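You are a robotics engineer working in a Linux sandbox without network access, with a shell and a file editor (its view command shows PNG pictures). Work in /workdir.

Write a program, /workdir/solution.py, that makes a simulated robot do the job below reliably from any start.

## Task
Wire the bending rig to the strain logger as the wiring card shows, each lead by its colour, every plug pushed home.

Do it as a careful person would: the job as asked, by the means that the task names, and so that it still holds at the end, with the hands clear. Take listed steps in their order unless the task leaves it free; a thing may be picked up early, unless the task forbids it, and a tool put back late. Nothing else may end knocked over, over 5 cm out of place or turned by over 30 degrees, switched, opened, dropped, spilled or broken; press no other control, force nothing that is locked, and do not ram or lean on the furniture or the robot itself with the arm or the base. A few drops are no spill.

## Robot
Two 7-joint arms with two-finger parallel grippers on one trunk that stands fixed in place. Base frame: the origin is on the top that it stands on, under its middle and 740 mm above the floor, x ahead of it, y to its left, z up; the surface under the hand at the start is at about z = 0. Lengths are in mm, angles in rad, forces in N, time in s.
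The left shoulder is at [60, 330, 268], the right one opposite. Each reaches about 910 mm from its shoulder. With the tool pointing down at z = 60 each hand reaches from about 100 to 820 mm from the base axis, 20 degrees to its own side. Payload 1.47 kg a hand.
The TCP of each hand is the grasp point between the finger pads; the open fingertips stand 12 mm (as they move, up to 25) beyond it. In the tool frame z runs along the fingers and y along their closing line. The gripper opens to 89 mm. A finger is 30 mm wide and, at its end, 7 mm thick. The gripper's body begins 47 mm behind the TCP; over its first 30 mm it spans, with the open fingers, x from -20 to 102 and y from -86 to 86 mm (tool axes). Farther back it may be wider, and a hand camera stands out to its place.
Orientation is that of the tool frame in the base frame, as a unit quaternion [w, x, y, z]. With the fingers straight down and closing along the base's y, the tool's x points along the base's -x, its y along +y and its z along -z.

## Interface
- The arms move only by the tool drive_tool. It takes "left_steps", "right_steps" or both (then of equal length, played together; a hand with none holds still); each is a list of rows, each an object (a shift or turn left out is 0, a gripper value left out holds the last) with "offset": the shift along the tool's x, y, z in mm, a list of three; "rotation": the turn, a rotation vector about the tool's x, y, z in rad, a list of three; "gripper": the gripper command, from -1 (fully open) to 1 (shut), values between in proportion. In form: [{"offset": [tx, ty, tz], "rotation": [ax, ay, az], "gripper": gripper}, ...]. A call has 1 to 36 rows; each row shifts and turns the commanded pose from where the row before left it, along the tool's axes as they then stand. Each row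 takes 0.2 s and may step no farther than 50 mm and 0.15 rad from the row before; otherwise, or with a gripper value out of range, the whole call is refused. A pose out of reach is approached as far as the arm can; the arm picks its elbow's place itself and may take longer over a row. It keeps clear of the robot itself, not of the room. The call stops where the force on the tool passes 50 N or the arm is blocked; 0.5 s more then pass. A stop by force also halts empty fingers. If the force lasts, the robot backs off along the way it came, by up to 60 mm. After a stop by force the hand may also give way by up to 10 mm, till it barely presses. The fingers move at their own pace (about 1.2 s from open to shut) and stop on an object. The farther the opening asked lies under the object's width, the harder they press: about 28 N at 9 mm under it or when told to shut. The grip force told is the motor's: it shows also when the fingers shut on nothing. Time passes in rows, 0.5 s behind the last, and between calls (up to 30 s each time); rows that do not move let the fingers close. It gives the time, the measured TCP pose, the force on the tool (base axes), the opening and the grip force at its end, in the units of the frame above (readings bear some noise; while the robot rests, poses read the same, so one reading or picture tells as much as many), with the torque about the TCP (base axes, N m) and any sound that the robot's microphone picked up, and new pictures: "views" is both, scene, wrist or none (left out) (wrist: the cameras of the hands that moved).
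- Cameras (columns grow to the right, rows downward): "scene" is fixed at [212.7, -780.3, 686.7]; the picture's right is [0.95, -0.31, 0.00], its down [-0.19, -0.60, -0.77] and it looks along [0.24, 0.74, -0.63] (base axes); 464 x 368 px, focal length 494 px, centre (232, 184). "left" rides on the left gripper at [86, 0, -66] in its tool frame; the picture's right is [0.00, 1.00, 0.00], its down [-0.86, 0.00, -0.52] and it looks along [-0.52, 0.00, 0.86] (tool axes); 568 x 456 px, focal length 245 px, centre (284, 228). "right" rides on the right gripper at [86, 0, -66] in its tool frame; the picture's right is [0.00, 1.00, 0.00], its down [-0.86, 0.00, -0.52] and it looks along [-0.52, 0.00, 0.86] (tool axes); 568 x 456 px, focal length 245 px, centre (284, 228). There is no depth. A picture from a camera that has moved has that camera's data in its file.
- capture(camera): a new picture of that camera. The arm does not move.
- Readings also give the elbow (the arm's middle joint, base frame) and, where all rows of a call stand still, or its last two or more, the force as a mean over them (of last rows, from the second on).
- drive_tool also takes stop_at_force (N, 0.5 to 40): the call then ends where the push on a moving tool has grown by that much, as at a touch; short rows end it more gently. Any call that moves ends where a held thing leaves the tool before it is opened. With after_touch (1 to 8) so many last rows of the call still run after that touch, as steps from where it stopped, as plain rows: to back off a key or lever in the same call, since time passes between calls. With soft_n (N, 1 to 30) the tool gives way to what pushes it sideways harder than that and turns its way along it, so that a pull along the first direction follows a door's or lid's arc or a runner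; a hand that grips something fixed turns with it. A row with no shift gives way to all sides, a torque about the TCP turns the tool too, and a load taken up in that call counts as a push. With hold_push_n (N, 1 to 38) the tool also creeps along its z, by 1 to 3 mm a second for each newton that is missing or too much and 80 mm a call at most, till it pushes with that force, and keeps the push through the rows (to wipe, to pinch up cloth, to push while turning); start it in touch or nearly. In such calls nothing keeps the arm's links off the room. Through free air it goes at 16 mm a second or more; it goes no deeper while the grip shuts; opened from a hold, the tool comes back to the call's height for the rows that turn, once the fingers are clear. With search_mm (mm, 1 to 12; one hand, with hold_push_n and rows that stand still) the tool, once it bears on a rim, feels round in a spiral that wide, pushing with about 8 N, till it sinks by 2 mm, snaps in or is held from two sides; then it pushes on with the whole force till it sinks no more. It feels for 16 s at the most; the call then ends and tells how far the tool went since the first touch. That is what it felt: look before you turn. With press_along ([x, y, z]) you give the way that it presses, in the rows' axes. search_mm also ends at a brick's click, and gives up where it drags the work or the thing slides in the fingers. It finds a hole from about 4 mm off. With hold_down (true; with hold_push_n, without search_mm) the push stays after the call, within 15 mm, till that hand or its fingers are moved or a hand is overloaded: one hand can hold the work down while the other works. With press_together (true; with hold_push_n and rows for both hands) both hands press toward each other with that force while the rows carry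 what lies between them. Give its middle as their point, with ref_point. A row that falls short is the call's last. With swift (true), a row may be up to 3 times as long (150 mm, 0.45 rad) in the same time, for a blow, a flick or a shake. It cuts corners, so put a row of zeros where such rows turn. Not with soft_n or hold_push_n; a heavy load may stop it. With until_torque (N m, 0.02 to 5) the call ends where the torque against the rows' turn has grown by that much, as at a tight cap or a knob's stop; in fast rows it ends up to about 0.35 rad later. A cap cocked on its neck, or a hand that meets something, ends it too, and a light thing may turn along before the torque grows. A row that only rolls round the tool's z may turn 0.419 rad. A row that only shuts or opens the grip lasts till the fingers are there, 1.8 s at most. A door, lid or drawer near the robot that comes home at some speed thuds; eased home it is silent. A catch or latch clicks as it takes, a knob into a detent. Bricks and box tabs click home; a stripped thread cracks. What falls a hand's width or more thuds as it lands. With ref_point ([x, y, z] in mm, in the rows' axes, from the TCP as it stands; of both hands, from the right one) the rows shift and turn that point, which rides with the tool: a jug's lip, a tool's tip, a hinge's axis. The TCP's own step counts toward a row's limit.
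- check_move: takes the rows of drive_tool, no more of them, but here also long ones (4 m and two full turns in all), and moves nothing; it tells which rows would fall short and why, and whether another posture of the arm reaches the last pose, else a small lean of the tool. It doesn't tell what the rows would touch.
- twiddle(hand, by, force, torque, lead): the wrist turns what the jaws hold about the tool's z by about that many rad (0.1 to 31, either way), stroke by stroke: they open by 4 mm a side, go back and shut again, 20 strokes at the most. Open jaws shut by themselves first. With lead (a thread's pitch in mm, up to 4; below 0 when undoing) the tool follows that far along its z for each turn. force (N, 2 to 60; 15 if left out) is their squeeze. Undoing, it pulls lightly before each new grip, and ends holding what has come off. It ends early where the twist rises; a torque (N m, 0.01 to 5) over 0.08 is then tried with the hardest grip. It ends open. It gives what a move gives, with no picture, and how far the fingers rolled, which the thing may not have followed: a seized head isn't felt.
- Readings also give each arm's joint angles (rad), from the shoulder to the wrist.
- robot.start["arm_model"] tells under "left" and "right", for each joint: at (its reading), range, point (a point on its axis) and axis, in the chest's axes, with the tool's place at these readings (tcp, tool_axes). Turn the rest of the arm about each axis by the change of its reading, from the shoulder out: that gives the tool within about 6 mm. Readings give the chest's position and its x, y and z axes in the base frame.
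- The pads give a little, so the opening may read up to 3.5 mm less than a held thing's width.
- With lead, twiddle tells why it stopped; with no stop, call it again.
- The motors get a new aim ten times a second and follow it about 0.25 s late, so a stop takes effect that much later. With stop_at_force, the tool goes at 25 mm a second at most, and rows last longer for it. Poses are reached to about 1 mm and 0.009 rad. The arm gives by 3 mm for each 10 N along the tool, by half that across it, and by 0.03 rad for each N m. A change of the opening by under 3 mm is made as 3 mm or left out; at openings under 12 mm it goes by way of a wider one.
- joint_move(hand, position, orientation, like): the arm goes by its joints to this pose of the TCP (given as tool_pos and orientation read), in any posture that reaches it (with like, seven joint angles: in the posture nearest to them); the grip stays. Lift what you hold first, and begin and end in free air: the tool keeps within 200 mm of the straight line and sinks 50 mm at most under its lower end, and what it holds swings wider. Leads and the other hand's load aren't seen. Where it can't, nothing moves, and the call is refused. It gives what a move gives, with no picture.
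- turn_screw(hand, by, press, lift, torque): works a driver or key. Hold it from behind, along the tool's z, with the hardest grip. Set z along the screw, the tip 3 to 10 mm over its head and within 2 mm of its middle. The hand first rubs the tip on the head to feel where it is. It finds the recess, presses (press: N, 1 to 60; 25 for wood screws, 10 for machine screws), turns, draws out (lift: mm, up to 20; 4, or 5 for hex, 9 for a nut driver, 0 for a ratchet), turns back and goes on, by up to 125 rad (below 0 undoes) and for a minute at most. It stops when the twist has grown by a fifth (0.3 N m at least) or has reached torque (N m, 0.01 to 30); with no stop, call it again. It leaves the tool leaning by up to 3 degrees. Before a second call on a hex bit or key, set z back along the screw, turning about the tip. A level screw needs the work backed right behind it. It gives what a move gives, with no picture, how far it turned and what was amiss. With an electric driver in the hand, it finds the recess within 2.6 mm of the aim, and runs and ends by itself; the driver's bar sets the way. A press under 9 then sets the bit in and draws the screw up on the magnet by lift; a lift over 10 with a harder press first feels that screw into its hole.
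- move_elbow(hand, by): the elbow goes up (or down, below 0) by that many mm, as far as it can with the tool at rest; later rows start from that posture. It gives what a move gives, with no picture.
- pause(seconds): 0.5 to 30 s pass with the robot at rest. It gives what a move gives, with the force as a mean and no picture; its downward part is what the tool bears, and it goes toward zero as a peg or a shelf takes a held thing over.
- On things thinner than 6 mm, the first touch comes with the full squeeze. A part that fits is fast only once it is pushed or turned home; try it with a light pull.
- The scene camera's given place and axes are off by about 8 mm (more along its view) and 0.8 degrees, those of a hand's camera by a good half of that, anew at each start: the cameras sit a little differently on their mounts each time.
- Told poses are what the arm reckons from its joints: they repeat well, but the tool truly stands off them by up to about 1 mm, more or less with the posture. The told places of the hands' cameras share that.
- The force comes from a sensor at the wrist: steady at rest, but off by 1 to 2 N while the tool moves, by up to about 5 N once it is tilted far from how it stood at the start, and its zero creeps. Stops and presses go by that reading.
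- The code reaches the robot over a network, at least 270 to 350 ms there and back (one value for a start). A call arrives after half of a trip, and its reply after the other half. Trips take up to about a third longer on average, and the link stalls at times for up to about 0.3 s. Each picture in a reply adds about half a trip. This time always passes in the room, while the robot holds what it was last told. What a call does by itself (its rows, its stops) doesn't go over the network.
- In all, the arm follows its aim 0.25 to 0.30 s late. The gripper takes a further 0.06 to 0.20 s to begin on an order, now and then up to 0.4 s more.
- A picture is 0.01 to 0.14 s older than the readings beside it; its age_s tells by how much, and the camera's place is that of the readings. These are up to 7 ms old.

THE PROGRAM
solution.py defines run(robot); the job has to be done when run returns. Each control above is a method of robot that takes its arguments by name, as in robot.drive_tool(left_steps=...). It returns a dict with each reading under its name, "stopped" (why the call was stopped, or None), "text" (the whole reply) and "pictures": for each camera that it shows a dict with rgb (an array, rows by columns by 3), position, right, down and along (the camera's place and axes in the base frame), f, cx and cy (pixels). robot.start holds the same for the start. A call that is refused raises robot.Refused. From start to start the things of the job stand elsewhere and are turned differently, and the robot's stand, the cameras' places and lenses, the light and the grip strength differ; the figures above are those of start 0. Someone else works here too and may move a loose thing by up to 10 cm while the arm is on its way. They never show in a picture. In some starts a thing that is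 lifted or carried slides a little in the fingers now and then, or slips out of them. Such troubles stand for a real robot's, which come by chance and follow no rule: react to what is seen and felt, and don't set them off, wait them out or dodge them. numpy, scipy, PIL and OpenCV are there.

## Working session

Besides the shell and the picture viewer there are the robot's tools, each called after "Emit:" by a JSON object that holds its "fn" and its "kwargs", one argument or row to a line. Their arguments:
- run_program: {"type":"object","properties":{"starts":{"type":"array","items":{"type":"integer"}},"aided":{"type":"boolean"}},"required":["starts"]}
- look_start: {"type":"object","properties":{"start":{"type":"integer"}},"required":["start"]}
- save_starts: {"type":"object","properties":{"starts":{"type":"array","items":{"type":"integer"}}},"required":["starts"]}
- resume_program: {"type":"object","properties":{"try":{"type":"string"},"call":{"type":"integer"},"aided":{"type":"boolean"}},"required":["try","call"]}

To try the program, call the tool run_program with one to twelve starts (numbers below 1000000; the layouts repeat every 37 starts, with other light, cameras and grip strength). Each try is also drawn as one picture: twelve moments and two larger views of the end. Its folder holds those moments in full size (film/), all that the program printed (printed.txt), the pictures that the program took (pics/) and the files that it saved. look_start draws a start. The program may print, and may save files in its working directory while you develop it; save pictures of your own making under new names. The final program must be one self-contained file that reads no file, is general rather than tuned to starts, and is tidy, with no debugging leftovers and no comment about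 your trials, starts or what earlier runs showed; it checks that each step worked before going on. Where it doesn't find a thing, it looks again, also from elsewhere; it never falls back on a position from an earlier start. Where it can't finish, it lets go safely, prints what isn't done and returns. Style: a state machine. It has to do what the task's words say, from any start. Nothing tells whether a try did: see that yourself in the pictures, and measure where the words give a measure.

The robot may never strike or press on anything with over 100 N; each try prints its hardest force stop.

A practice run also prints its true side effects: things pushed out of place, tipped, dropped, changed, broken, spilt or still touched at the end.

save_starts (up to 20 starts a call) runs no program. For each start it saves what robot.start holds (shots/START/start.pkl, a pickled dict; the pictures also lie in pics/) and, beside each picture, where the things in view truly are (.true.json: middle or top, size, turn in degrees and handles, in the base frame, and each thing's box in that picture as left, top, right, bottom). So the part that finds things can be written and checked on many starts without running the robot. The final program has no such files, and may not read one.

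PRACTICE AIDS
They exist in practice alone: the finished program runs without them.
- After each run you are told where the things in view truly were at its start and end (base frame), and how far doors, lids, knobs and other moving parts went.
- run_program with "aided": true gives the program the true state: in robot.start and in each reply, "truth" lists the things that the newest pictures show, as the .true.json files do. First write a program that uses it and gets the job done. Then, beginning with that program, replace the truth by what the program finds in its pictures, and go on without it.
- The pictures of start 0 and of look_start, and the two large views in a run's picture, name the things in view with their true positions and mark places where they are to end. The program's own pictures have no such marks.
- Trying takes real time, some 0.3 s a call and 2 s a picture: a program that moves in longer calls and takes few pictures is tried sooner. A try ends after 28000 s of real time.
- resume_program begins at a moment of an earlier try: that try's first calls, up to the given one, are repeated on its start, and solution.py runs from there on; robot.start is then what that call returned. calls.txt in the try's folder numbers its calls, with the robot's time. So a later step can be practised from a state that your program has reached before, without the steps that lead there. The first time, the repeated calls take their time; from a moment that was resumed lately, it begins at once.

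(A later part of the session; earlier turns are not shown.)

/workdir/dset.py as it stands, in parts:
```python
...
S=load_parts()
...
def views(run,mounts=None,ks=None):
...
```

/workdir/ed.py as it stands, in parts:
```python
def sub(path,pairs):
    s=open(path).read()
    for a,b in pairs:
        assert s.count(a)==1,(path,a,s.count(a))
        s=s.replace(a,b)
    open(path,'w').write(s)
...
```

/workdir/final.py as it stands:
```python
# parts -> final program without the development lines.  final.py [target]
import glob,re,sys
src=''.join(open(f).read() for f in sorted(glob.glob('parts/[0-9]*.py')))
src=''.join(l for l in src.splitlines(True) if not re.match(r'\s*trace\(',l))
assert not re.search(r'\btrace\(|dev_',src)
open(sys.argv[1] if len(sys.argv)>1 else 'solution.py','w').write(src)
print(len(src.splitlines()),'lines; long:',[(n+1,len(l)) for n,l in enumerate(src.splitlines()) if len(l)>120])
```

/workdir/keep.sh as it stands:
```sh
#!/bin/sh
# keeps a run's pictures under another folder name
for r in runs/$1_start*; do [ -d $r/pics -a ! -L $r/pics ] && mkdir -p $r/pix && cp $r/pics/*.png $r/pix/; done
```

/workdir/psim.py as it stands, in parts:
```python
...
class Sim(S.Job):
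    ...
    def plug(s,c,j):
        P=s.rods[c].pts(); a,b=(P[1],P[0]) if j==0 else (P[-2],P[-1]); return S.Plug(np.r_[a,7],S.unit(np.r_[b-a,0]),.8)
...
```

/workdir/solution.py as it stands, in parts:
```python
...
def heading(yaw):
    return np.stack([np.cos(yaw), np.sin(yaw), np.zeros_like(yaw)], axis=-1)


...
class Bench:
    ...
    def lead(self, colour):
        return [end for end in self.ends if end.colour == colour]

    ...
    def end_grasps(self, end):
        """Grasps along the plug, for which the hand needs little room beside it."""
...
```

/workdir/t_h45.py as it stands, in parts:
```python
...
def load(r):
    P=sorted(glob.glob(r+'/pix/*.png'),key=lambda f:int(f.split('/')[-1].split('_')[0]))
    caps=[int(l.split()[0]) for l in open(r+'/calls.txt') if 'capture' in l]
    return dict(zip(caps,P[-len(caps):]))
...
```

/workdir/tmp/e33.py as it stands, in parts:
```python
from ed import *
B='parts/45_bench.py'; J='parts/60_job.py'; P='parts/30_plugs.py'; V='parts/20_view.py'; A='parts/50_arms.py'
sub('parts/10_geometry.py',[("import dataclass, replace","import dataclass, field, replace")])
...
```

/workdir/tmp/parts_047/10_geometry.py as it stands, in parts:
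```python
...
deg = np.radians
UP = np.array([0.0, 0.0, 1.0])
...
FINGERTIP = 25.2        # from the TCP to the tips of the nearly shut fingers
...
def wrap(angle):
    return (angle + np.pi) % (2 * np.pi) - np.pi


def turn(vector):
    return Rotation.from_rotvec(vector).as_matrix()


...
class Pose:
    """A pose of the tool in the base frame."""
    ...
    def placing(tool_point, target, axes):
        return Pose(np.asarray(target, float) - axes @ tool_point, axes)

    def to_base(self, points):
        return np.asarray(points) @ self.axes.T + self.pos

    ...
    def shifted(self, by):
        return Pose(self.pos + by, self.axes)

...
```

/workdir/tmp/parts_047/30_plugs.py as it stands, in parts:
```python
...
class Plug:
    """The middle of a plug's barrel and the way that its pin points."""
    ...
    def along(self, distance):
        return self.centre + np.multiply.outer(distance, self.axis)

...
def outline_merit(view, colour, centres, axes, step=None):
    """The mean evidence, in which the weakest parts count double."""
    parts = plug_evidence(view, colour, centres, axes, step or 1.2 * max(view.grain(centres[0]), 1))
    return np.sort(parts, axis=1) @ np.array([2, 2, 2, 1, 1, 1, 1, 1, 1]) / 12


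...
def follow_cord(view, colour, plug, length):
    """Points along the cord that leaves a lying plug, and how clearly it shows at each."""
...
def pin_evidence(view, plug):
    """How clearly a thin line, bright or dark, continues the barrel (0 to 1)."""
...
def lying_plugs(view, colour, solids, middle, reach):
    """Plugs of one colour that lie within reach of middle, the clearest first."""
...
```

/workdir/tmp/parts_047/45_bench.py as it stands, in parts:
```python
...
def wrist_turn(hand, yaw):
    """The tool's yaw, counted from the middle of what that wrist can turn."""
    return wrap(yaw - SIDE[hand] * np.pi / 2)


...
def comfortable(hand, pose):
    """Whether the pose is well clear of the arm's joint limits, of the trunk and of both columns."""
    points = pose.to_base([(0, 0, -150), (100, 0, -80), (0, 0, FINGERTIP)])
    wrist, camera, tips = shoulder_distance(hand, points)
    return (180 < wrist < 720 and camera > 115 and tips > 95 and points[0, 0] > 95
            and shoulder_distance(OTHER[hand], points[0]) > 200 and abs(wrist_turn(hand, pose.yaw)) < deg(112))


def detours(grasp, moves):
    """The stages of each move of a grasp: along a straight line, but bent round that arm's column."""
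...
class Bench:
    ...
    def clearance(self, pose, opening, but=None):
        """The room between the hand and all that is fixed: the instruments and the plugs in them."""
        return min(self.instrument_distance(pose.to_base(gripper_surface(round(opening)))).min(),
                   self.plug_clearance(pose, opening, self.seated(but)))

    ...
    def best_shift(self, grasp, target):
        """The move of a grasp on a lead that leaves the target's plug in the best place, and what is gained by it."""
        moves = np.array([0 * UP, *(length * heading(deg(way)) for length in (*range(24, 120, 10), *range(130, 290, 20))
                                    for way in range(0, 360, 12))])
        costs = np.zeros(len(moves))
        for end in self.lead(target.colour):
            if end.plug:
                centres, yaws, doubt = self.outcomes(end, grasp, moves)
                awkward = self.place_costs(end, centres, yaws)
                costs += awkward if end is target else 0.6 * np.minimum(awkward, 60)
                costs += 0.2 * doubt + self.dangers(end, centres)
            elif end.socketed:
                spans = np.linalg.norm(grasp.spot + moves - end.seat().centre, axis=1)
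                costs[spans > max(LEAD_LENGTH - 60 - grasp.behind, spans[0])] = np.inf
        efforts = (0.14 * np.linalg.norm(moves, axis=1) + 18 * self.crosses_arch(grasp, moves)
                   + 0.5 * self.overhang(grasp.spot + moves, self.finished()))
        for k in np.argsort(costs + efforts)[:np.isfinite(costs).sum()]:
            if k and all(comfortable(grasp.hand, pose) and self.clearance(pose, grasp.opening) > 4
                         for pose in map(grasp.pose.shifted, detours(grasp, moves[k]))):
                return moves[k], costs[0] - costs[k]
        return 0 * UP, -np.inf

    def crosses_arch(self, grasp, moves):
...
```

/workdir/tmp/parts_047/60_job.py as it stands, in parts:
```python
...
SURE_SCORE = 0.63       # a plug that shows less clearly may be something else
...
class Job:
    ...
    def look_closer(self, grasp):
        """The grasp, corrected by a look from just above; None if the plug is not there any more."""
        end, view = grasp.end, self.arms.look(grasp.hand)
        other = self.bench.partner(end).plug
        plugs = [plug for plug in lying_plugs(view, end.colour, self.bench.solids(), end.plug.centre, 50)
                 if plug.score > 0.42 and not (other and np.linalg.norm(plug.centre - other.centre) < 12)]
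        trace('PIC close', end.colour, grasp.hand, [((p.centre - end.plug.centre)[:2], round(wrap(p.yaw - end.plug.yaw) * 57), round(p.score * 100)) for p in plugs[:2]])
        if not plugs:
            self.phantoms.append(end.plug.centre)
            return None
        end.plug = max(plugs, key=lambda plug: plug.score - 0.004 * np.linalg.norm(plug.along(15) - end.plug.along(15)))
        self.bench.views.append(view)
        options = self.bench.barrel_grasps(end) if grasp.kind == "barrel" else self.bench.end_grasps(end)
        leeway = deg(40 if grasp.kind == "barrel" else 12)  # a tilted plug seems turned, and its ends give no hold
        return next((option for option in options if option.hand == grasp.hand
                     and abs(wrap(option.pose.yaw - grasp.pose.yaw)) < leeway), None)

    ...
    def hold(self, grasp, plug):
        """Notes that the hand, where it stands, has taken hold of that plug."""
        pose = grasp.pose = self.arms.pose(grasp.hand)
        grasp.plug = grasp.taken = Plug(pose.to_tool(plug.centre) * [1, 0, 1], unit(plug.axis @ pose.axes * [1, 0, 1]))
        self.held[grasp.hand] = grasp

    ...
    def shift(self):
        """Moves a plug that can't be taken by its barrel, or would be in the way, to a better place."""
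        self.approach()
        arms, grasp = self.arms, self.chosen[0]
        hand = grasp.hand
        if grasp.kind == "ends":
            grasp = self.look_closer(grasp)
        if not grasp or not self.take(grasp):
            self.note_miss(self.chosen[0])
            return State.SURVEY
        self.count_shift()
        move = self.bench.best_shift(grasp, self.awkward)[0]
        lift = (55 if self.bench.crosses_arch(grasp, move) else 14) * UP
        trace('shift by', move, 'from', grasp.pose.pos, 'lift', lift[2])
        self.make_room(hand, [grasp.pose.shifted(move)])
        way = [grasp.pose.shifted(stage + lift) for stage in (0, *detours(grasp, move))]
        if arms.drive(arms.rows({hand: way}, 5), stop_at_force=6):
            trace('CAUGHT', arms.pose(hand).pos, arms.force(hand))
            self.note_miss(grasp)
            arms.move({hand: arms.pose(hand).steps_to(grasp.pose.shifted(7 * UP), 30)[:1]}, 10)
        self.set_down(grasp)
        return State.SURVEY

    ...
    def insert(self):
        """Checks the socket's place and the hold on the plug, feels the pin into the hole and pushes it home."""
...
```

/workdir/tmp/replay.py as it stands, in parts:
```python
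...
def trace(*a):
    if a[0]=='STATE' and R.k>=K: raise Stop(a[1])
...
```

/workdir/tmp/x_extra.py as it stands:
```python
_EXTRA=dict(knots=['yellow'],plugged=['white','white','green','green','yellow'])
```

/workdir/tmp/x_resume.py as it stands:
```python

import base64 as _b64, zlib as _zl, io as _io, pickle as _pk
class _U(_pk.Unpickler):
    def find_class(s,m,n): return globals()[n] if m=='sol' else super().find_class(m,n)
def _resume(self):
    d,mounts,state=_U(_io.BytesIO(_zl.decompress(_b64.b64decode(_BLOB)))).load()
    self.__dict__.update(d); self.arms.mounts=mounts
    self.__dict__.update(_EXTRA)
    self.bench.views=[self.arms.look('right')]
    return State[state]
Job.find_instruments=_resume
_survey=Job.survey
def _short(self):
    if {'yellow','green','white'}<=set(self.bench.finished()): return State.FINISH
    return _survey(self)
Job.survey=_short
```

View /workdir/tmp/pp.png

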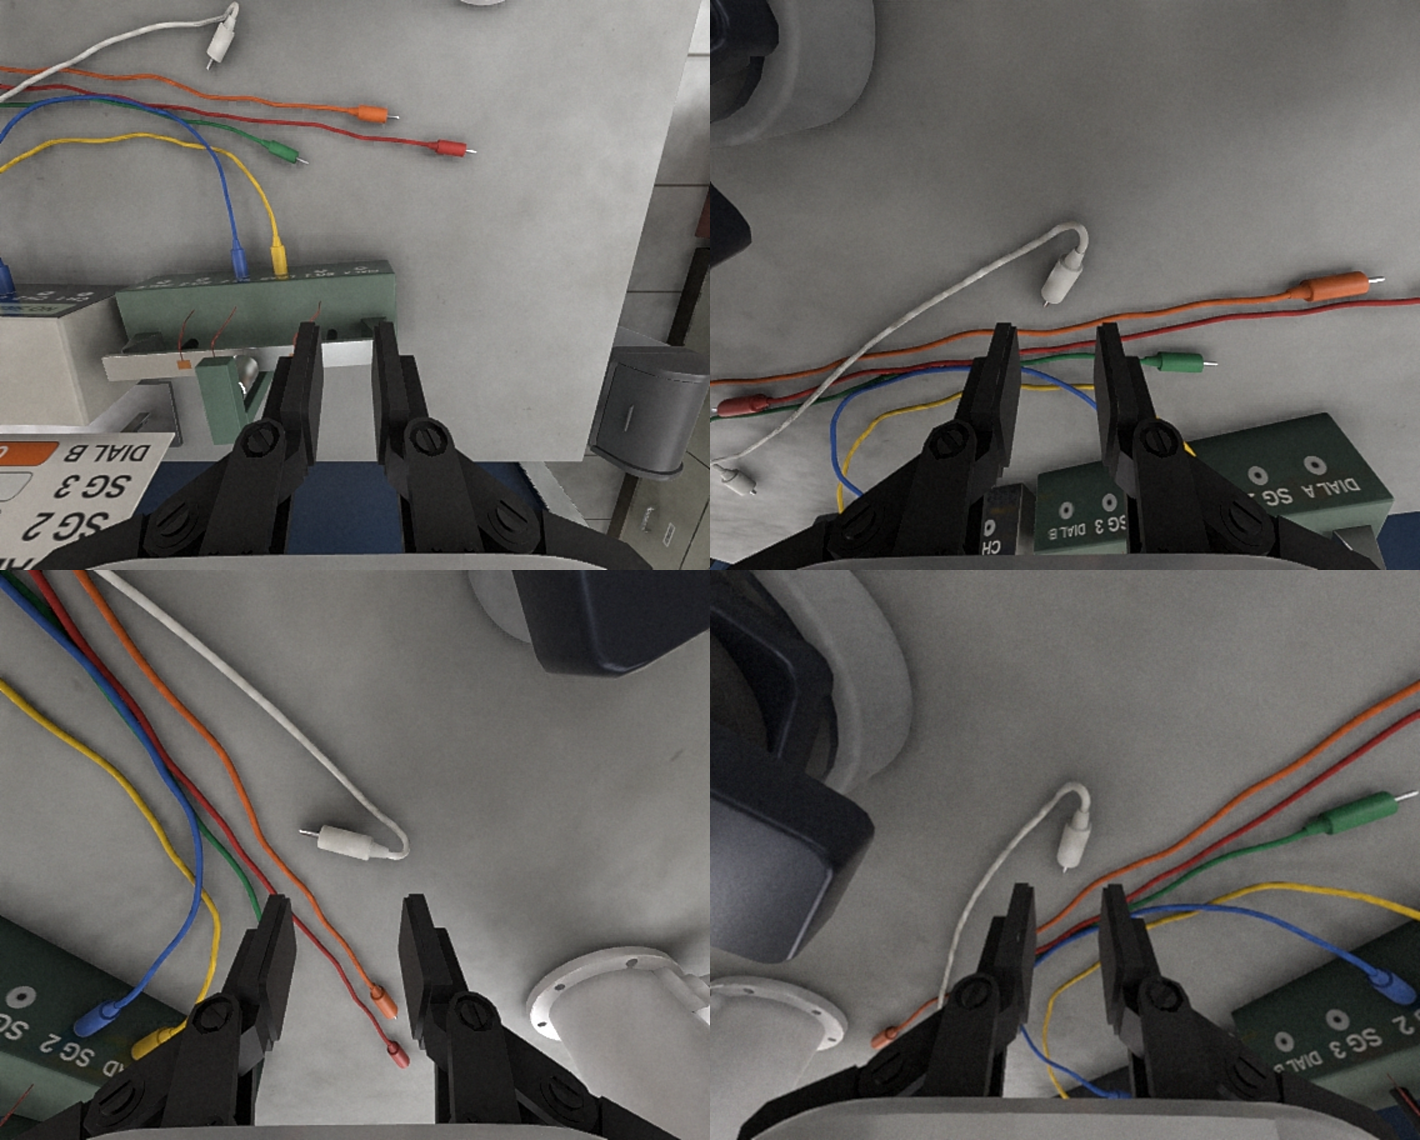

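```bash
cd /workdir && sed -n 62,200p parts/30_plugs.py; cat t_close.py | head -50; grep -h "PIC close" runs/04[2-8]*/out.txt | python3 -c "
import sys,re
n=0
for l in sys.stdin:
    m=re.findall(r'array\(\[\s*([-\d.]+)\s*,\s*([-\d.]+)\s*\]\), (-?\d+), (\d+)',l); n+=1
    if not m or abs(int(m[0][2]))>=12: print(l.strip()[:110])
print(n)"
```

```text
def outline_probes(step):
    """Pairs of points just in and outside a plug's outline, four pairs for each of its parts.

    A point is (along the axis, sideways, bulge of a rim).
    """
    flank = np.array([2.0, 5.5, 9.0, 12.5])
    parts = [[((end * a, side * (PLUG_RADIUS - step), 0), (end * a, side * (PLUG_RADIUS + step), 0)) for a in flank]
             for end in (1, -1) for side in (1, -1)]
    for end, sideways in ((1, (-4.6, -3.2, 3.2, 4.6)), (-1, (-5.9, -5.2, 5.2, 5.9))):
        parts.append([tuple((end * (BARREL_END + out * 1.3 * step), s, end * np.sqrt(PLUG_RADIUS ** 2 - s * s))
                            for out in (-1, 1)) for s in sideways])
    parts.append([((a, side * 2, 0), (a, side * 14, 0)) for a in (-8, 8) for side in (1, -1)])
    parts.append([((a, 0, -2), (a - 3, side * 8, -2)) for a in (-20, -23) for side in (1, -1)])
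    parts.append([((a, 0, 0), (a, side * 5.5, 0)) for a in (-31, -37) for side in (1, -1)])
    return np.array(parts)


def plug_evidence(view, colour, centres, axes, step):
    """How clearly each part of the outline shows (-1 to 1), for many supposed plugs at once."""
    sight = unit(centres - view.pos)
    sideways = unit(np.cross(axes, sight))
    bulge = np.cross(axes, sideways) * np.sign(np.sum(axes * sight, axis=1, keepdims=True))
    probes = outline_probes(step)
    points = centres[:, None] + probes.reshape(-1, 3) @ np.stack([axes, sideways, bulge], axis=1)
    pixels = view.project(points).reshape(len(centres), *probes.shape[:3], 2)
    values = read_pixels(view.colours[colour], pixels)
    rise = (values[..., 0] - values[..., 1]) * view.within(pixels).all(axis=-1)
    return (rise / (np.abs(rise) + 0.08)).mean(axis=2)


def outline_merit(view, colour, centres, axes, step=None):
    """The mean evidence, in which the weakest parts count double."""
    parts = plug_evidence(view, colour, centres, axes, step or 1.2 * max(view.grain(centres[0]), 1))
    return np.sort(parts, axis=1) @ np.array([2, 2, 2, 1, 1, 1, 1, 1, 1]) / 12


def climb(merit, start, steps, rounds):
    """Pattern search for the highest merit, which is asked of many trial vectors at once."""
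    best, steps = np.asarray(start, float), np.asarray(steps, float)
    moves = np.array(list(itertools.product((0, -1, 1), repeat=len(best))))
    for _ in range(rounds):
        merits = merit(best + moves * steps)
        if merits.argmax() == 0:
            steps = steps / 2
        else:
            best = best + moves[merits.argmax()] * steps
    return best, merits.max()


def follow_cord(view, colour, plug, length):
    """Points along the cord that leaves a lying plug, and how clearly it shows at each."""
    bends = deg([0, -7, 7, -15, 15])
    ways = plug.along(np.array([[-BOOT_END]]))
    shown, yaws, totals = np.zeros((1, 0)), np.array([plug.yaw + np.pi]), np.zeros(1)
    for count in range(int(length / CORD_STRIDE)):
        parent = np.repeat(np.arange(len(ways)), len(bends))
        bend = np.tile(bends, len(ways))
        yaws = yaws[parent] + bend
        points = ways[parent, -1] + CORD_STRIDE * heading(yaws)
        points[:, 2] = max(PLUG_RADIUS - 0.5 * count, CORD_RADIUS + 1)
        sideways = unit(np.cross(heading(yaws), points - view.pos)) * (CORD_RADIUS + 1.5 * view.grain(points[0]))
        pixels = view.project(points[:, None] + sideways[:, None] * np.array([[0], [1], [-1]]))
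        values = read_pixels(view.colours[colour], pixels)
        ridge = np.maximum(values[:, 0] - values[:, 1:].max(axis=1), 0)
        ridge = np.where(view.within(pixels).all(axis=1), ridge / (ridge + 0.05), 0.3)
        totals = totals[parent] + ridge - 1.5 * bend ** 2
        keep = np.argsort(-totals)[:40]
        ways = np.concatenate([ways[parent], points[:, None]], axis=1)[keep]
        shown = np.column_stack([shown[parent], ridge])[keep]
        yaws, totals = yaws[keep], totals[keep]
    return ways[0, 1:], shown[0]


def pin_evidence(view, plug):
    """How clearly a thin line, bright or dark, continues the barrel (0 to 1)."""
    sideways = unit(np.cross(plug.axis, plug.centre - view.pos))
    step = 1.2 + view.grain(plug.centre)
    across = np.add.outer([-0.8, 0, 0.8], [0, step, -step])
    points = plug.along(np.arange(20.0, 28.0))[:, None, None] + across[..., None] * sideways
    values = np.log(view.sample(view.rgb, points).mean(axis=-1) + 20)
    rises = values[..., :1] - values[..., 1:]
    line = np.maximum(np.maximum(rises.min(axis=2), -rises.max(axis=2)).max(axis=1), 0)
    return (line / (line + 0.08)).mean()


def coloured_share(view, plug):
    points = plug.along(np.arange(-12, 13, 3))[:, None] + np.outer([-3, 0, 3], leftward(plug.yaw))
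    return np.mean(np.max([view.sample(view.colours[hue], points) for hue in HUES], axis=0) > 0.17)


def lying_plugs(view, colour, solids, middle, reach):
    """Plugs of one colour that lie within reach of middle, the clearest first."""
    x, y = np.meshgrid(np.arange(max(middle[0] - reach, 40), min(middle[0] + reach, 640), 2.0),
                       np.arange(middle[1] - reach, middle[1] + reach, 2.0))
    grid = np.dstack([x, y, np.full_like(x, PLUG_RADIUS)])
    free = view.sample(view.unhidden * ~view.cover(solids, 1), grid) > 0.99
    free &= np.hypot(x - SHOULDER[0], np.abs(y) - SHOULDER[1]) > FOOT_RADIUS
    flat = view.sample(view.colours[colour], grid)
    if colour == "white":
        slopes = np.array(np.gradient(blur(flat, 0.6))) * cv2.erode(free.astype(np.uint8), disc(2))
        slopes /= np.hypot(*slopes) + 0.03
        blobs = -blur(np.gradient(slopes[0], axis=0) + np.gradient(slopes[1], axis=1), 2.0)
        rows, cols = peaks(blobs * free, 3, 0.02, 50)
    else:
        rows, cols = peaks(blur(cv2.morphologyEx(flat, cv2.MORPH_OPEN, disc(2)) * free, 2.0) * free, 5, 0.06, 8)

    def merit(trials, step=None):
        centres = np.column_stack([trials[:, :2], np.full(len(trials), PLUG_RADIUS)])
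        return outline_merit(view, colour, centres, heading(trials[:, 2]), step)

    offsets = np.array([[*(along * heading(yaw) + side * leftward(yaw))[:2], yaw]
                        for yaw in np.arange(30) * deg(12) for along in (-10, -5, 0, 5, 10) for side in (-1.5, 1.5)])
    rough = []
    for spot in grid[rows, cols]:
        trials = offsets + [*spot[:2], 0]
        merits = merit(trials, 2.5)
        rough.append((merits.max(), trials[merits.argmax()]))
    found = []
    for _, start in sorted(rough, key=lambda entry: -entry[0])[:7]:
        for flip in (0, np.pi):
            best, outline = climb(merit, start + [0, 0, flip], (1.5, 1.5, deg(5)), 12)
            if outline > 0.15:
                plug = Plug(np.r_[best[:2], PLUG_RADIUS], heading(best[2]))
                cord, beyond = (follow_cord(view, colour, each, 60)[1].mean()
                                for each in (plug, Plug(plug.along(4), -plug.axis)))
                plug.score = (min(0.55 * outline + 0.3 * cord + 0.15 * pin_evidence(view, plug), outline + 0.1 * cord)
                              - 0.5 * max(beyond - 0.33, 0) - 0.3 * (colour == "white") * coloured_share(view, plug))
                found.append(plug)
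    return distinct(sorted(found, key=lambda plug: -plug.score))


def distinct(plugs):
    kept = []
    for plug in plugs:
        if all(np.linalg.norm(plug.centre - other.centre) > 25 for other in kept):
            kept.append(plug)
    return kept
# scores of the lying-plug finder on saved close looks and on the surveys of the sunny starts
import os; os.environ['OMP_NUM_THREADS']=os.environ['OPENBLAS_NUM_THREADS']='1'
from dset import *
import collections
from multiprocessing import Pool
def cases():
    out=[]
    for r in sorted(glob.glob('runs/03[2-7]_*')):
        if not os.path.exists(r+'/out.txt'): continue
        seen={}; want={}
        for l in open(r+'/out.txt'):
            m=re.match(r'\[(\d+) \d+\] seen (\w+) (.*)',l)
            if m: seen[m[2]]=eval(m[3])
            m=re.match(r'\[(\d+) \d+\] INSERTED (\w+)',l)
            if m: seen.pop(m[2],None)
            m=re.match(r'\[(\d+) \d+\] PIC close (\w+) (\w+)',l)
            if m: want[int(m[1])]=(m[2],dict(seen))
        for d in views(r,ks=set(want)):
            v=d['view']; c0,sn=want[d['k']]
            for c,ps in sn.items():
                for p in ps:
                    if not p or p[3]<63: continue
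                    P=np.r_[p[:2],7.]; pts=P+np.outer([-45,-20,0,15,30],S.heading(np.radians(p[2])))
                    if np.linalg.norm((P-v.tool.pos)[:2])>110 or v.sample(v.unhidden,pts[1:4]).min()<.99: continue
                    top=v.sample(v.rgb,pts[2]+np.outer([-16,-12,-3,0,3,12,16],S.leftward(np.radians(p[2]))))
                    sunny=(top.max(-1)>243).sum()>=2
                    if sunny or c==c0 and d['k']%4==0:
                        out.append(dict(r=r[5:],k=d['k'],c=c,P=P,yaw=p[2],sunny=sunny,pic=dict(rgb=v.rgb.astype(np.uint8),position=v.pos,right=v.axes[:,0],down=v.axes[:,1],along=v.axes[:,2],f=v.focal,cx=v.centre[0]+.5,cy=v.centre[1]+.5),tool=(v.tool.pos,v.tool.axes),opening=v.opening))
    return out
def view(o): return S.View(o['pic'],S.Pose(*o['tool']),o['opening'],np.zeros(6))
def one(o):
    cv2.setNumThreads(1); v=view(o); res={}
    for c in {o['c'],*(('yellow','orange','white') if o['sunny'] else ())}:
        F=[f for f in S.lying_plugs(v,c,[],o['P'],50)]
        near=[f for f in F if np.linalg.norm(f.centre-o['P'])<18]
        res[c]=(near[0].score,*(near[0].centre-o['P'])[:2],S.wrap(near[0].yaw-np.radians(o['yaw']))*57.3) if near else (0,0,0,0)
    return res
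if __name__=='__main__':
    if not os.path.exists('tmp/closeset.pkl'): pickle.dump(cases(),open('tmp/closeset.pkl','wb'))
    O=pickle.load(open('tmp/closeset.pkl','rb'))
    R=Pool(2).map(one,O,8); pickle.dump(R,open('tmp/close_%s.pkl'%sys.argv[1],'wb'))
    for sunny in (0,1):
        for c in S.COLOURS:
            T=[r[c][0] for o,r in zip(O,R) if o['c']==c and o['sunny']==sunny]
            X=sorted([round(float(r[c][0]),2) for o,r in zip(O,R) if o['c']!=c and c in r and o['sunny']==sunny])[::-1][:5]
            if T: print('sunny' if sunny else 'shade',c,len(T),['%.2f'%x for x in np.percentile(T,[0,5,25,50])],'below .45:',sum(t<.45 for t in T),'as other',X)
[102 181] PIC close white left [(array([-14.4, -41.9]), 147, 50)]
[158 304] PIC close white left [(array([-13.2, -50.7]), 138, 53)]
[179 341] PIC close white left [(array([ 51.8, -20.2]), 60, 47)]
[497 968] PIC close white left []
[774 1539] PIC close white left [(array([ 21.8, -54. ]), -22, 45)]
[804 1602] PIC close white left [(array([ 17.4, -52.4]), -16, 44)]
[1023 2204] PIC close red right [(array([3.6, 1.4]), -13, 72)]
[749 1658] PIC close red right [(array([ 54.5, -12.6]), 83, 75), (array([-9.5,  8.1]), -3, 52)]
[432 886] PIC close yellow left [(array([ 1.1, -1.4]), 13, 68)]
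[791 1657] PIC close red left [(array([ 1.2, 29.8]), 103, 57)]
[820 1698] PIC close red left []
[895 1891] PIC close red left []
[913 1920] PIC close red left [(array([9.3, 9.1]), 45, 64)]
[930 1948] PIC close red left []
[975 2089] PIC close red left []
[1006 2145] PIC close red left [(array([-19.2, -18.7]), -64, 46), (array([  8.1, -14.9]), -97, 43)]
[192 445] PIC close yellow right []
[336 798] PIC close yellow right [(array([ 8.5, -5.4]), -14, 65)]
[394 923] PIC close yellow right [(array([ 1.4, -4.6]), -34, 58), (array([20.5, 23.7]), 155, 49)]
[973 2205] PIC close orange right [(array([ 5.9, 47.5]), -84, 47), (array([ 3.1, -3.5]), -8, 45)]
[121 272] PIC close blue right []
[139 310] PIC close blue right [(array([3.3, 2.2]), -18, 70)]
[162 351] PIC close blue right [(array([3.3, 2.6]), -16, 69)]
[207 450] PIC close blue right [(array([3.4, 3. ]), -18, 70)]
[230 489] PIC close blue right [(array([3.4, 2.9]), -17, 70)]
[272 507] PIC close white left [(array([  2.2, -57.1]), -140, 42)]
[290 544] PIC close white left [(array([ 0.7, -6. ]), 166, 50)]
[308 583] PIC close white left []
[326 620] PIC close white left [(array([ -1.4, -45.8]), -139, 44), (array([ 7.6, 40.3]), -25, 42)]
[342 652] PIC close yellow left [(array([ 10., -28.]), -12, 62)]
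[458 984] PIC close yellow right [(array([10.5, -9.3]), -28, 79)]
[584 1330] PIC close yellow right []
[1410 3146] PIC close yellow right []
[1427 3175] PIC close yellow right []
[312 626] PIC close white left [(array([ 3.4, -2.7]), -12, 59)]
[349 705] PIC close white right [(array([3. , 2.3]), 166, 47)]
[406 821] PIC close white left [(array([3.5, 2.3]), -19, 64)]
[418 842] PIC close white left [(array([3.2, 1.7]), -15, 45)]
[429 861] PIC close white left [(array([3.6, 2.6]), -18, 63)]
[475 1010] PIC close white left [(array([ 2.1, 42.7]), -38, 51), (array([-0. , -1.9]), -6, 45)]
[517 1107] PIC close white left [(array([3.6, 2.4]), 163, 44)]
[529 1127] PIC close white left [(array([3.4, 2.5]), -17, 63)]
[541 1146] PIC close white left [(array([1.7, 3.3]), 168, 45)]
[554 1167] PIC close white left [(array([3., 2.]), -17, 61)]
[566 1187] PIC close white left [(array([3.1, 2.2]), 166, 43)]
[578 1206] PIC close white left [(array([3.6, 2.2]), -16, 59)]
[602 1246] PIC close white left [(array([3.2, 2.5]), -15, 61)]
[869 1758] PIC close white left [(array([ 54.5, -21.1]), -27, 50)]
[249 520] PIC close yellow right []
1024
```

```bash
cd /workdir && cat > tmp/t_flip.py <<'E'
import sys; sys.path.insert(0,'/workdir')
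from dset import *
S.distinct=lambda p:p
C={'runs/048_start163600':{349:(148,12,-51),329:(172,-33,-86),418:(164,25,-26),475:(195,-43,92),517:(157,69,-33),541:(158,69,-35),566:(157,69,-34),590:(157,69,-34),869:(125,12,29),920:(137,48,34)}}
for run,cs in C.items():
  for d in views(run,ks=set(cs)):
    x,y,yaw=cs[d['k']]; P=np.array([x,y,7.]); v=d['view']; print(d['k'])
    seen=set()
    for p in S.lying_plugs(v,'white',[],P,50):
        key=(round(S.wrap(p.yaw-np.radians(yaw))*57.3/90),np.linalg.norm(p.centre-P)<12)
        if key in seen or p.score<0.2: continue
        seen.add(key)
        o=S.outline_merit(v,'white',p.centre[None],p.axis[None])[0]
        cord,bey=(S.follow_cord(v,'white',e,60)[1].mean() for e in (p,S.Plug(p.along(4),-p.axis)))
        print('   ',(p.centre-P)[:2],round(S.wrap(p.yaw-np.radians(yaw))*57.3),'score %.2f outline %.2f cord %.2f beyond %.2f pin %.2f'%(p.score,o,cord,bey,S.pin_evidence(v,p)))
E
python3 tmp/t_flip.py; awk -F'[][ ]' '$2>=412 && $2<422 || $2>=584 && $2<594' runs/048_start163600/out.txt | grep -v -E "PIC survey|seen (red|orange|green|blue)" | cut -c1-150
```

```text
329
    [ 2.6 -2.3] -11 score 0.60 outline 0.71 cord 0.24 beyond 0.10 pin 0.87
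    [ 2.8 -1.5] 169 score 0.43 outline 0.67 cord 0.10 beyond 0.18 pin 0.22
    [-24.4  -2.4] 139 score 0.41 outline 0.33 cord 0.86 beyond 0.23 pin 0.25
    [ 5.5 -0. ] -167 score 0.37 outline 0.49 cord 0.41 beyond 0.15 pin 0.00
    [ 44.2 -12.6] -20 score 0.35 outline 0.40 cord 0.33 beyond 0.17 pin 0.19
349
    [2.8 2.3] 167 score 0.47 outline 0.56 cord 0.22 beyond 0.14 pin 0.66
    [2.9 1.5] -12 score 0.45 outline 0.55 cord 0.19 beyond 0.24 pin 0.58
    [ 18.6 -40.4] -23 score 0.39 outline 0.35 cord 0.48 beyond 0.19 pin 0.37
    [ 49.3 -38.8] 126 score 0.31 outline 0.33 cord 0.23 beyond 0.31 pin 0.39
    [54.8  7.5] -48 score 0.29 outline 0.29 cord 0.36 beyond 0.34 pin 0.22
    [ 17.6 -38.5] 160 score 0.23 outline 0.27 cord 0.20 beyond 0.41 pin 0.43
418
    [2.8 1.9] -15 score 0.45 outline 0.58 cord 0.16 beyond 0.32 pin 0.53
    [0.7 3.7] 164 score 0.41 outline 0.53 cord 0.27 beyond 0.11 pin 0.21
    [ 29.5 -22.1] -78 score 0.36 outline 0.39 cord 0.45 beyond 0.32 pin 0.06
    [33.5 -8.6] 106 score 0.32 outline 0.38 cord 0.38 beyond 0.43 pin 0.32
475
    [ 3.  16.2] -3 score 0.46 outline 0.46 cord 0.66 beyond 0.35 pin 0.16
    [ 0.1 -2.2] -6 score 0.45 outline 0.38 cord 0.74 beyond 0.26 pin 0.66
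    [ 0.6 -1.8] 178 score 0.32 outline 0.53 cord 0.32 beyond 0.74 pin 0.89
517
    [3.6 2.6] 164 score 0.44 outline 0.52 cord 0.20 beyond 0.06 pin 0.65
    [3.5 1.1] -13 score 0.41 outline 0.53 cord 0.13 beyond 0.19 pin 0.50
    [ 18.9 -34.8] 108 score 0.29 outline 0.27 cord 0.48 beyond 0.11 pin 0.00
    [19.7 -1.5] -136 score 0.24 outline 0.27 cord 0.24 beyond 0.14 pin 0.14
541
    [1.5 2.9] 169 score 0.45 outline 0.54 cord 0.24 beyond 0.05 pin 0.50
    [3.2 1. ] -9 score 0.42 outline 0.56 cord 0.16 beyond 0.21 pin 0.40
    [ 13.1 -42. ] 91 score 0.30 outline 0.23 cord 0.73 beyond 0.19 pin 0.16
    [ 12.4 -34.2] -54 score 0.30 outline 0.27 cord 0.45 beyond 0.09 pin 0.10
566
    [2.9 2.3] 167 score 0.43 outline 0.52 cord 0.20 beyond 0.07 pin 0.59
    [2.6 2.2] -10 score 0.41 outline 0.53 cord 0.15 beyond 0.24 pin 0.46
    [-8.8 12. ] -180 score 0.30 outline 0.39 cord 0.24 beyond 0.09 pin 0.06
    [ 23.7 -21.2] -66 score 0.21 outline 0.28 cord 0.14 beyond 0.19 pin 0.11
    [26.5 17.1] 134 score 0.20 outline 0.25 cord 0.17 beyond 0.08 pin 0.12
590
    [3.4 1.2] -11 score 0.44 outline 0.58 cord 0.17 beyond 0.25 pin 0.50
    [2.8 3.5] 165 score 0.43 outline 0.49 cord 0.26 beyond 0.07 pin 0.57
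    [ 19.4 -17.8] -22 score 0.35 outline 0.33 cord 0.40 beyond 0.39 pin 0.48
    [-11.3  13.4] 180 score 0.26 outline 0.33 cord 0.23 beyond 0.11 pin 0.08
    [27.3 13.4] -71 score 0.22 outline 0.26 cord 0.14 beyond 0.17 pin 0.25
869
    [ 53.5 -21.2] -27 score 0.49 outline 0.47 cord 0.60 beyond 0.24 pin 0.30
    [ -2.  -16.3] 139 score 0.37 outline 0.29 cord 0.85 beyond 0.11 pin 0.19
    [18.9 60.4] -156 score 0.31 outline 0.41 cord 0.20 beyond 0.16 pin 0.16
920
    [3.7 3. ] -5 score 0.50 outline 0.58 cord 0.35 beyond 0.09 pin 0.48
    [ 55.3 -37.9] -47 score 0.34 outline 0.33 cord 0.76 beyond 0.12 pin 0.11
    [-3.6 -2.5] -175 score 0.34 outline 0.43 cord 0.19 beyond 0.28 pin 0.28
    [1.8 1.4] 178 score 0.33 outline 0.47 cord 0.17 beyond 0.36 pin 0.30
    [35.7 41.8] -176 score 0.33 outline 0.36 cord 0.57 beyond 0.44 pin 0.12
    [-26.9 -22.3] 47 score 0.26 outline 0.22 cord 0.37 beyond 0.08 pin 0.36
    [12.8  7.6] 174 score 0.24 outline 0.30 cord 0.14 beyond 0.29 pin 0.23
[412 832] seen white [(164, 25, -26, 71), (294, -384, -16, 78)]
[412 832] STATE CHOOSE
[412 832] lead white wgro
[414 832] choose white left ('left', 30, 3.3) 230.69
[416 832] shift options white left 2 [('ends', 'l', 'l', 3.0, -0.3), ('ends', 'r', 'r', 1.0, -2.6)]
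[416 832] choose white right ('right', 26, 0.0) 114.6
[416 832] STATE PICK
[418 842] PIC close white left [(array([3.2, 1.7]), -15, 45)]
[418 842] STATE SURVEY
[584 1217] seen white [(157, 69, -34, 68), (293, -341, -17, 65)]
[584 1217] STATE CHOOSE
[584 1217] lead white wgro
[586 1217] choose white left ('left', 30, 7.3) 233.83
[588 1217] shift options white left 4 [('ends', 'l', 'l', 7.0, -0.0), ('ends', 'r', 'r', 1.0, -2.3)]
[588 1217] choose white right ('right', 26, 0.0) 113.95
[588 1217] STATE PICK
[590 1226] PIC close white left [(array([3.2, 1.1]), -11, 44)]
[590 1226] STATE SURVEY
```

```bash
cd /workdir && python3 - <<'E'
from ed import *
sub('parts/45_bench.py',[
("""            if k and all(comfortable(grasp.hand, pose) and self.clearance(pose, grasp.opening) > 4
                         for pose in map(grasp.pose.shifted, detours(grasp, moves[k]))):
                return moves[k], costs[0] - costs[k]
        return 0 * UP, -np.inf
""",'''            if k and self.has_room(grasp, map(grasp.pose.shifted, detours(grasp, moves[k]))):
                return moves[k], costs[0] - costs[k]
        return 0 * UP, -np.inf

    def has_room(self, grasp, poses):
        return all(comfortable(grasp.hand, pose) and self.clearance(pose, grasp.opening) > 4 for pose in poses)

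    def shifting_way(self, grasp, move):
        """The poses of a shift. A plug that points where its hand's wrist can't follow is turned on the way."""
        twist = wrist_turn(grasp.end.hand, grasp.end.plug.yaw)
        wanted = np.sign(twist) * deg(60) - twist if grasp.kind == "ends" and abs(twist) > deg(100) else 0
        stages = grasp.pose.to_base(FINGERTIP * UP) + [0 * UP, *detours(grasp, move)]
        for angle in (wanted, wanted / 2, 0):
            way = [Pose.placing(FINGERTIP * UP, stage, turn(part * UP) @ grasp.pose.axes)
                   for stage, part in zip(stages, np.linspace(0, angle, len(stages)))]
            if self.has_room(grasp, way[1:]):
                break
        trace('turn', np.degrees(wanted), np.degrees(angle))
        return way
''')])
sub('parts/60_job.py',[
("""        way = [grasp.pose.shifted(stage + lift) for stage in (0, *detours(grasp, move))]
""","""        way = [pose.shifted(lift) for pose in self.bench.shifting_way(grasp, move)]
"""),
("""        end.plug = max(plugs, key=lambda plug: plug.score - 0.004 * np.linalg.norm(plug.along(15) - end.plug.along(15)))
""","""        seen = max(plugs, key=lambda plug: plug.score - 0.004 * np.linalg.norm(plug.along(15) - end.plug.along(15)))
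        if np.linalg.norm(seen.centre - end.plug.centre) < 8 and seen.score < min(end.plug.score, SURE_SCORE) - 0.1:
            seen.axis = seen.axis * np.sign(seen.axis @ end.plug.axis)  # the clearer view tells which end is which
        end.plug = seen
"""),
("""        leeway = deg(40 if grasp.kind == "barrel" else 12)  # a tilted plug seems turned, and its ends give no hold
""","""        # A tilted plug seems turned, and its ends give a poor hold.
        leeway = deg(40 if grasp.kind == "barrel" else 12 + 2 * self.setbacks[end.colour])
"""),
])
E
time python3 tmp/replay.py runs/048_start163600 507 tmp/x_blob507.py
```

```text
507 SURVEY 640332 Counter({'white': 12, 'blue': 2, 'yellow': 0, 'green': 0})
real	1m59.797s
user	2m0.028s
sys	0m1.820s
```

```bash
cd /workdir && sed -i "s/{'yellow','green','white'}<=set(self.bench.finished())/{'white','green'}\&set(self.bench.finished())/" tmp/x_resume.py && echo "_EXTRA={}" > tmp/x_extra.py && cat parts/[0-9]*.py tmp/x_blob507.py tmp/x_extra.py tmp/x_resume.py parts/dev_rec.py > solution.py && python3 - <<'E'
import solution as S, numpy as np
S.trace=lambda *a:print(*a)
d,m,st=S._U(S._io.BytesIO(S._zl.decompress(S._b64.b64decode(S._BLOB)))).load()
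b=d['bench']; e=[x for x in b.lead('white') if x.hand=='left'][0]
for yaw in (-50,80,-100):
    e.plug=S.Plug(np.array([160,71,7.]),S.heading(np.radians(yaw)),0.7)
    g=b.end_grasps(e)[0]; mv=np.array([20.,30,0]); w=b.shifting_way(g,mv)
    print(g.hand,np.degrees(g.pose.yaw),np.degrees(w[-1].yaw),np.abs(w[0].pos-g.pose.pos).max(),(w[-1].pos-g.pose.pos).round(1),len(w))
E
```

```text
turn 80.0 80.0
left 40.00000000000001 120.00000000000001 0.0 [20. 30.  0.] 9
turn 0.0 0.0
left 170.0 170.0 0.0 [20. 30.  0.] 9
turn -110.00000000000001 0.0
left -10.000000000000005 -10.000000000000005 0.0 [20. 30.  0.] 9
```

```bash
cd /workdir && python3 - <<'E'
from ed import *
sub('parts/45_bench.py',[
("""        wanted = np.sign(twist) * deg(60) - twist if grasp.kind == "ends" and abs(twist) > deg(100) else 0
""","""        turns = wrap(deg([-60, 60]) - twist) if grasp.kind == "ends" and abs(twist) > deg(100) else ()
"""),
("for angle in (wanted, wanted / 2, 0):","for angle in (*(each for each in turns if abs(each) < deg(140)), 0):"),
("trace('turn', np.degrees(wanted), np.degrees(angle))","trace('turn', np.degrees(twist), np.degrees(angle))"),
])
E
cat parts/[0-9]*.py tmp/x_blob507.py tmp/x_extra.py tmp/x_resume.py parts/dev_rec.py > solution.py && python3 - <<'E'
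import solution as S, numpy as np
S.trace=lambda *a:print(*a)
d,m,st=S._U(S._io.BytesIO(S._zl.decompress(S._b64.b64decode(S._BLOB)))).load()
b=d['bench']; e=[x for x in b.lead('white') if x.hand=='left'][0]
for yaw in (-50,80,-100):
    e.plug=S.Plug(np.array([160,71,7.]),S.heading(np.radians(yaw)),0.7)
    g=b.end_grasps(e)[0]; mv=np.array([20.,30,0]); w=b.shifting_way(g,mv)
    print(g.hand,np.degrees(g.pose.yaw),np.degrees(w[-1].yaw),np.abs(w[0].pos-g.pose.pos).max(),(w[-1].pos-g.pose.pos).round(1),len(w))
E
```

```text
turn -140.0 80.00000000000001
left 40.00000000000001 120.00000000000001 0.0 [20. 30.  0.] 9
turn -9.99999999999999 0.0
left 170.0 170.0 0.0 [20. 30.  0.] 9
turn 170.0 130.0
left -10.000000000000005 119.99999999999999 0.0 [20. 30.  0.] 9
```

Emit:
{"fn": "resume_program", "kwargs": {
  "try": "048_start163600",
  "call": 507
}}

```text
start 163600: the program ran to its end; ended at 1293 s after 103 calls; force stops 0; side effects: none; picture: runs/049_start163600/film.png
truly, at the start (base frame, mm): green lead middle [246.0, -144.0, 3.0]; green plug middle [284.0, 117.0, 7.0], turned -180.0 degrees; green plug middle [206.0, -406.0, 7.0], turned -9.0 degrees; red lead middle [222.0, 47.0, 3.0]; red plug middle [254.0, 310.0, 7.0], turned -7.0 degrees; red plug middle [191.0, -216.0, 7.0], turned -8.0 degrees; yellow lead middle [327.0, -28.0, 4.0]; yellow plug middle [280.0, 232.0, 7.0], turned 9.0 degrees; yellow plug middle [359.0, -290.0, 7.0], turned -171.0 degrees; blue lead middle [263.0, -170.0, 4.0]; blue plug middle [237.0, 91.0, 7.0], turned 4.0 degrees; blue plug middle [259.0, -434.0, 7.0], turned -180.0 degrees; white lead middle [310.0, -68.0, 3.0]; white plug middle [330.0, 189.0, 7.0], turned -167.0 degrees; white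 plug middle [286.0, -329.0, 7.0], turned -3.0 degrees; orange lead middle [189.0, -38.0, 3.0]
truly, at the end (base frame, mm): green lead middle [214.0, -130.0, 3.0]; green plug middle [259.0, 128.0, 7.0], turned -24.0 degrees; green plug middle [205.0, -395.0, 7.0], turned 180.0 degrees; red lead middle [219.0, 48.0, 3.0]; red plug middle [254.0, 311.0, 7.0], turned -8.0 degrees; red plug middle [190.0, -215.0, 7.0], turned 173.0 degrees; yellow lead middle [281.0, -60.0, 16.0]; yellow plug middle [373.0, 122.0, 40.0], turned -83.0 degrees; yellow plug middle [398.0, -233.0, 40.0], turned -97.0 degrees; blue lead middle [264.0, -65.0, 17.0]; blue plug middle [377.0, 78.0, 40.0], turned -84.0 degrees; blue plug middle [398.0, -189.0, 40.0], turned -94.0 degrees; white lead middle [310.0, -147.0, 19.0]; white plug middle [380.0, 34.0, 40.0], turned -86.0 degrees; white plug middle [398.0, -321.0, 40.0], turned -91.0 degrees; orange lead middle [189.0, -38.0, 3.0]
Not done: the red lead is not home in the rig's socket 2 from the left.
Not done: the red lead is not home in the logger's socket 1 from the left.
Not done: the orange lead is not home in the rig's socket 6 from the left.
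Not done: the orange lead is not home in the logger's socket 5 from the left.
Not done: the green lead is not home in the rig's socket 1 from the left.
Not done: the green lead is not home in the logger's socket 2 from the left.
```

```bash
cd /workdir; ./keep.sh 049; python3 final.py; python3 lint.py solution.py; grep -v -E "PIC survey|\] (feel|  seat|  step|heard|tilt|elbow)|STATE (SURVEY|CHOOSE|CARRY|INSERT)" runs/049_start163600/out.txt | cut -c1-170 | grep -v -E "seen (red|green|orange)"; diff tmp/final_046.py solution.py; grep -n -i -E "trace|dev_|pickle|open\(|truth|print\(" solution.py; head -32 solution.py
```

```text
2179 lines; long: []
undefined {}
unused []
unknown attr set()
[0 0] STATE FIND_INSTRUMENTS
[7 1100] seen white [(157, 69, -34, 70), (293, -341, -17, 65)]
[7 1100] lead white wgro
[9 1100] choose white left ('left', 30, 1.3) 233.79
[9 1100] choose white right ('right', 26, 0.0) 113.71
[9 1100] STATE PICK
[11 1108] PIC close white left [(array([3.8, 1. ]), -12, 46)]
[17 1118] seen white [(157, 69, -33, 67), (294, -341, -16, 66)]
[17 1118] lead white wgro
[19 1118] choose white left ('left', 30, 3.3) 234.55
[21 1118] shift options white left 4 [('ends', 'l', 'l', 1.0, 2.0), ('ends', 'r', 'r', 1.0, -2.3)]
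[21 1118] STATE SHIFT
[23 1128] PIC close white left [(array([4.2, 2.1]), -17, 60)]
[25 1136] down white left ends cost 1.0 touched True off [ 0.2 -0.   0.9] [-0.4 -0.1  1.1]
[27 1138] gap 30.4 [-1.4  1.2  3.8] 35.9
[28 1140] shift by [16.1 17.8  0. ] from [160.9  70.8  35.9] lift 14.0
[28 1140] turn -140.27 80.27
[39 1168] seen white [(175, 85, 15, 70), (293, -343, -4, 66)]
[39 1168] lead white wgro
[41 1168] choose white left ('left', 26, 0.0) 215.39
[41 1168] choose white right ('right', 26, 0.0) 113.82
[41 1168] STATE PICK
[43 1176] PIC close white left [(array([5.7, 2.2]), -3, 48)]
[45 1182] down white left barrel cost 0.0 touched True off [ 0.3 -0.6  2.8] [0.  0.1 1.1]
[47 1185] gap 14.0 [-0.4 -0.2 -0.2] 29.4
[49 1187] PIC close white right [(array([0., 0.]), -1, 66)]
[51 1194] down white right barrel cost 0.0 touched True off [ 0.4 -0.  -0.5] [0.5 0.8 1. ]
[53 1197] gap 14.0 [0.  0.4 0.1] 27.1
[61 1212] PIC held white left track True [-0.2  0.1  0. ] hold [-6.7  0.  22.9] seen [-7.3  0.4 18.4] 17.3 0.65 gap 13.7 
[61 1212] fit white False 5.67
[70 1229] INSERTED white left True [-3.5 -1.5 -3.2]
[74 1234] PIC held white right track True [0.4 0.1 0. ] hold [-6.6 -0.  20.6] seen [-7.6  0.3 20.3] 8.58 0.5 gap 14.0 
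[74 1234] fit white False 6.91
[85 1253] INSERTED white right False [-0.2 -1.3 -6.1]
[87 1257] STATE PRESS_HOME
[89 1260] PIC press white right -0.75
[96 1278] STEADY 55 [ 1.   0.1 -0.8] [-7.  11.5 25.6]
[100 1285] PRESSED white right True 7.6
[102 1289] STATE FINISH
[103 1293] END real 429 cpu 21
1212,1213c1212
<             if k and all(comfortable(grasp.hand, pose) and self.clearance(pose, grasp.opening) > 4
<                          for pose in map(grasp.pose.shifted, detours(grasp, moves[k]))):
---
>             if k and self.has_room(grasp, map(grasp.pose.shifted, detours(grasp, moves[k]))):
1216a1216,1230
>     def has_room(self, grasp, poses):
>         return all(comfortable(grasp.hand, pose) and self.clearance(pose, grasp.opening) > 4 for pose in poses)
> 
>     def shifting_way(self, grasp, move):
>         """The poses of a shift. A plug that points where its hand's wrist can't follow is turned on the way."""
>         twist = wrist_turn(grasp.end.hand, grasp.end.plug.yaw)
>         turns = wrap(deg([-60, 60]) - twist) if grasp.kind == "ends" and abs(twist) > deg(100) else ()
>         stages = grasp.pose.to_base(FINGERTIP * UP) + [0 * UP, *detours(grasp, move)]
>         for angle in (*(each for each in turns if abs(each) < deg(140)), 0):
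>             way = [Pose.placing(FINGERTIP * UP, stage, turn(part * UP) @ grasp.pose.axes)
>                    for stage, part in zip(stages, np.linspace(0, angle, len(stages)))]
>             if self.has_room(grasp, way[1:]):
>                 break
>         return way
> 
1394a1409
> MOST_KNOTS = 8
1435a1451,1453
>         self.knots = []         # the lead's colour for each time that one was held fast as it was hoisted
>         self.plugged = []       # and for each time that a plug went in
>         self.to_unplug = []
1631c1649
<         """A lead that is begun, lies on top or near the instruments goes early, one that has given trouble late."""
---
>         """A lead that is begun, knotted, on top or near the instruments goes early, a troublesome one late."""
1635c1653
<         return 100 * begun - 0.03 * distance - 4 * self.setbacks[colour]
---
>         return 100 * (begun + self.knots.count(colour)) - 0.03 * distance - 4 * self.setbacks[colour]
1714c1732,1735
<         end.plug = max(plugs, key=lambda plug: plug.score - 0.004 * np.linalg.norm(plug.along(15) - end.plug.along(15)))
---
>         seen = max(plugs, key=lambda plug: plug.score - 0.004 * np.linalg.norm(plug.along(15) - end.plug.along(15)))
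>         if np.linalg.norm(seen.centre - end.plug.centre) < 8 and seen.score < min(end.plug.score, SURE_SCORE) - 0.1:
>             seen.axis = seen.axis * np.sign(seen.axis @ end.plug.axis)  # the clearer view tells which end is which
>         end.plug = seen
1717c1738,1739
<         leeway = deg(40 if grasp.kind == "barrel" else 12)  # a tilted plug seems turned, and its ends give no hold
---
>         # A tilted plug seems turned, and its ends give a poor hold.
>         leeway = deg(40 if grasp.kind == "barrel" else 12 + 2 * self.setbacks[end.colour])
1767c1789
<         way = [grasp.pose.shifted(stage + lift) for stage in (0, *detours(grasp, move))]
---
>         way = [pose.shifted(lift) for pose in self.bench.shifting_way(grasp, move)]
1844a1867,1869
>         if not self.held and self.to_unplug:
>             self.awkward = self.to_unplug.pop()
>             return State.UNPLUG
1938a1964
>         self.plugged.append(end.colour)
1970c1996
<         """Draws a plug out again: one that will not go home, or one whose lead's other plug is out of reach."""
---
>         """Draws a plug out again: one that will not go home, or one whose lead has to be laid out afresh."""
2047a2074,2075
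>         if self.arms.force(hand)[2] < -SNAG_FORCE / 2:
>             self.note_knot(far.colour)
2050a2079,2086
> 
>     def note_knot(self, colour):
>         """From the second time on that a lead is held fast, the latest finished lead is taken out to free it."""
>         self.knots.append(colour)
>         finished = [other for other in self.plugged if other in self.bench.finished()]
>         if finished and 1 < len(self.knots) <= MOST_KNOTS:
>             self.to_unplug = self.bench.lead(finished[-1])
>             self.setbacks[colour] = self.setbacks[finished[-1]] = 3
471:CORD_STRIDE = 6.0       # between the points of a traced cord
1101:        traces = [follow_cord(view, end.colour, end.plug, 320) for view in self.views]
1102:        points, shown = max(traces, key=lambda found: found[1].mean() + found[1][:10].mean())
2171:            print("Not done: no lead is plugged in, as the instruments or the wiring card could not be made out.")
2174:                print(f"Not done: the {end.colour} lead is not home in the {end.instrument.kind}'s "
"""Wires the bending rig to the strain logger as the wiring card shows.

The hand cameras find the two instruments and are calibrated on their sockets. The card is read by matching its
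print with the labels over the sockets. Then, lead by lead, both plugs are found and taken, each is felt into its
socket and pushed till it snaps home. Plugs that lie badly are shifted first, and at the end every socket is
inspected. The class Job, at the foot of this file, is the state machine.
"""
import itertools
from collections import Counter
from contextlib import suppress
from dataclasses import dataclass, field, replace
from enum import Enum, auto
from functools import cached_property, lru_cache

import cv2
import numpy as np
from scipy.optimize import least_squares
from scipy.spatial.transform import Rotation

# Lengths are in mm, forces in N and angles in rad; deg() marks the exceptions.
deg = np.radians
UP = np.array([0.0, 0.0, 1.0])
FLAT = np.array([1.0, 1.0, 0.0])
HANDS = ("left", "right")
SIDE = {"left": 1.0, "right": -1.0}
OTHER = {"left": "right", "right": "left"}

SHOULDER = (60.0, 330.0)
FOOT_RADIUS = 72.0      # of the column under each shoulder
FINGERTIP = 25.2        # from the TCP to the tips of the nearly shut fingers
FULL_OPENING = 89.0
```

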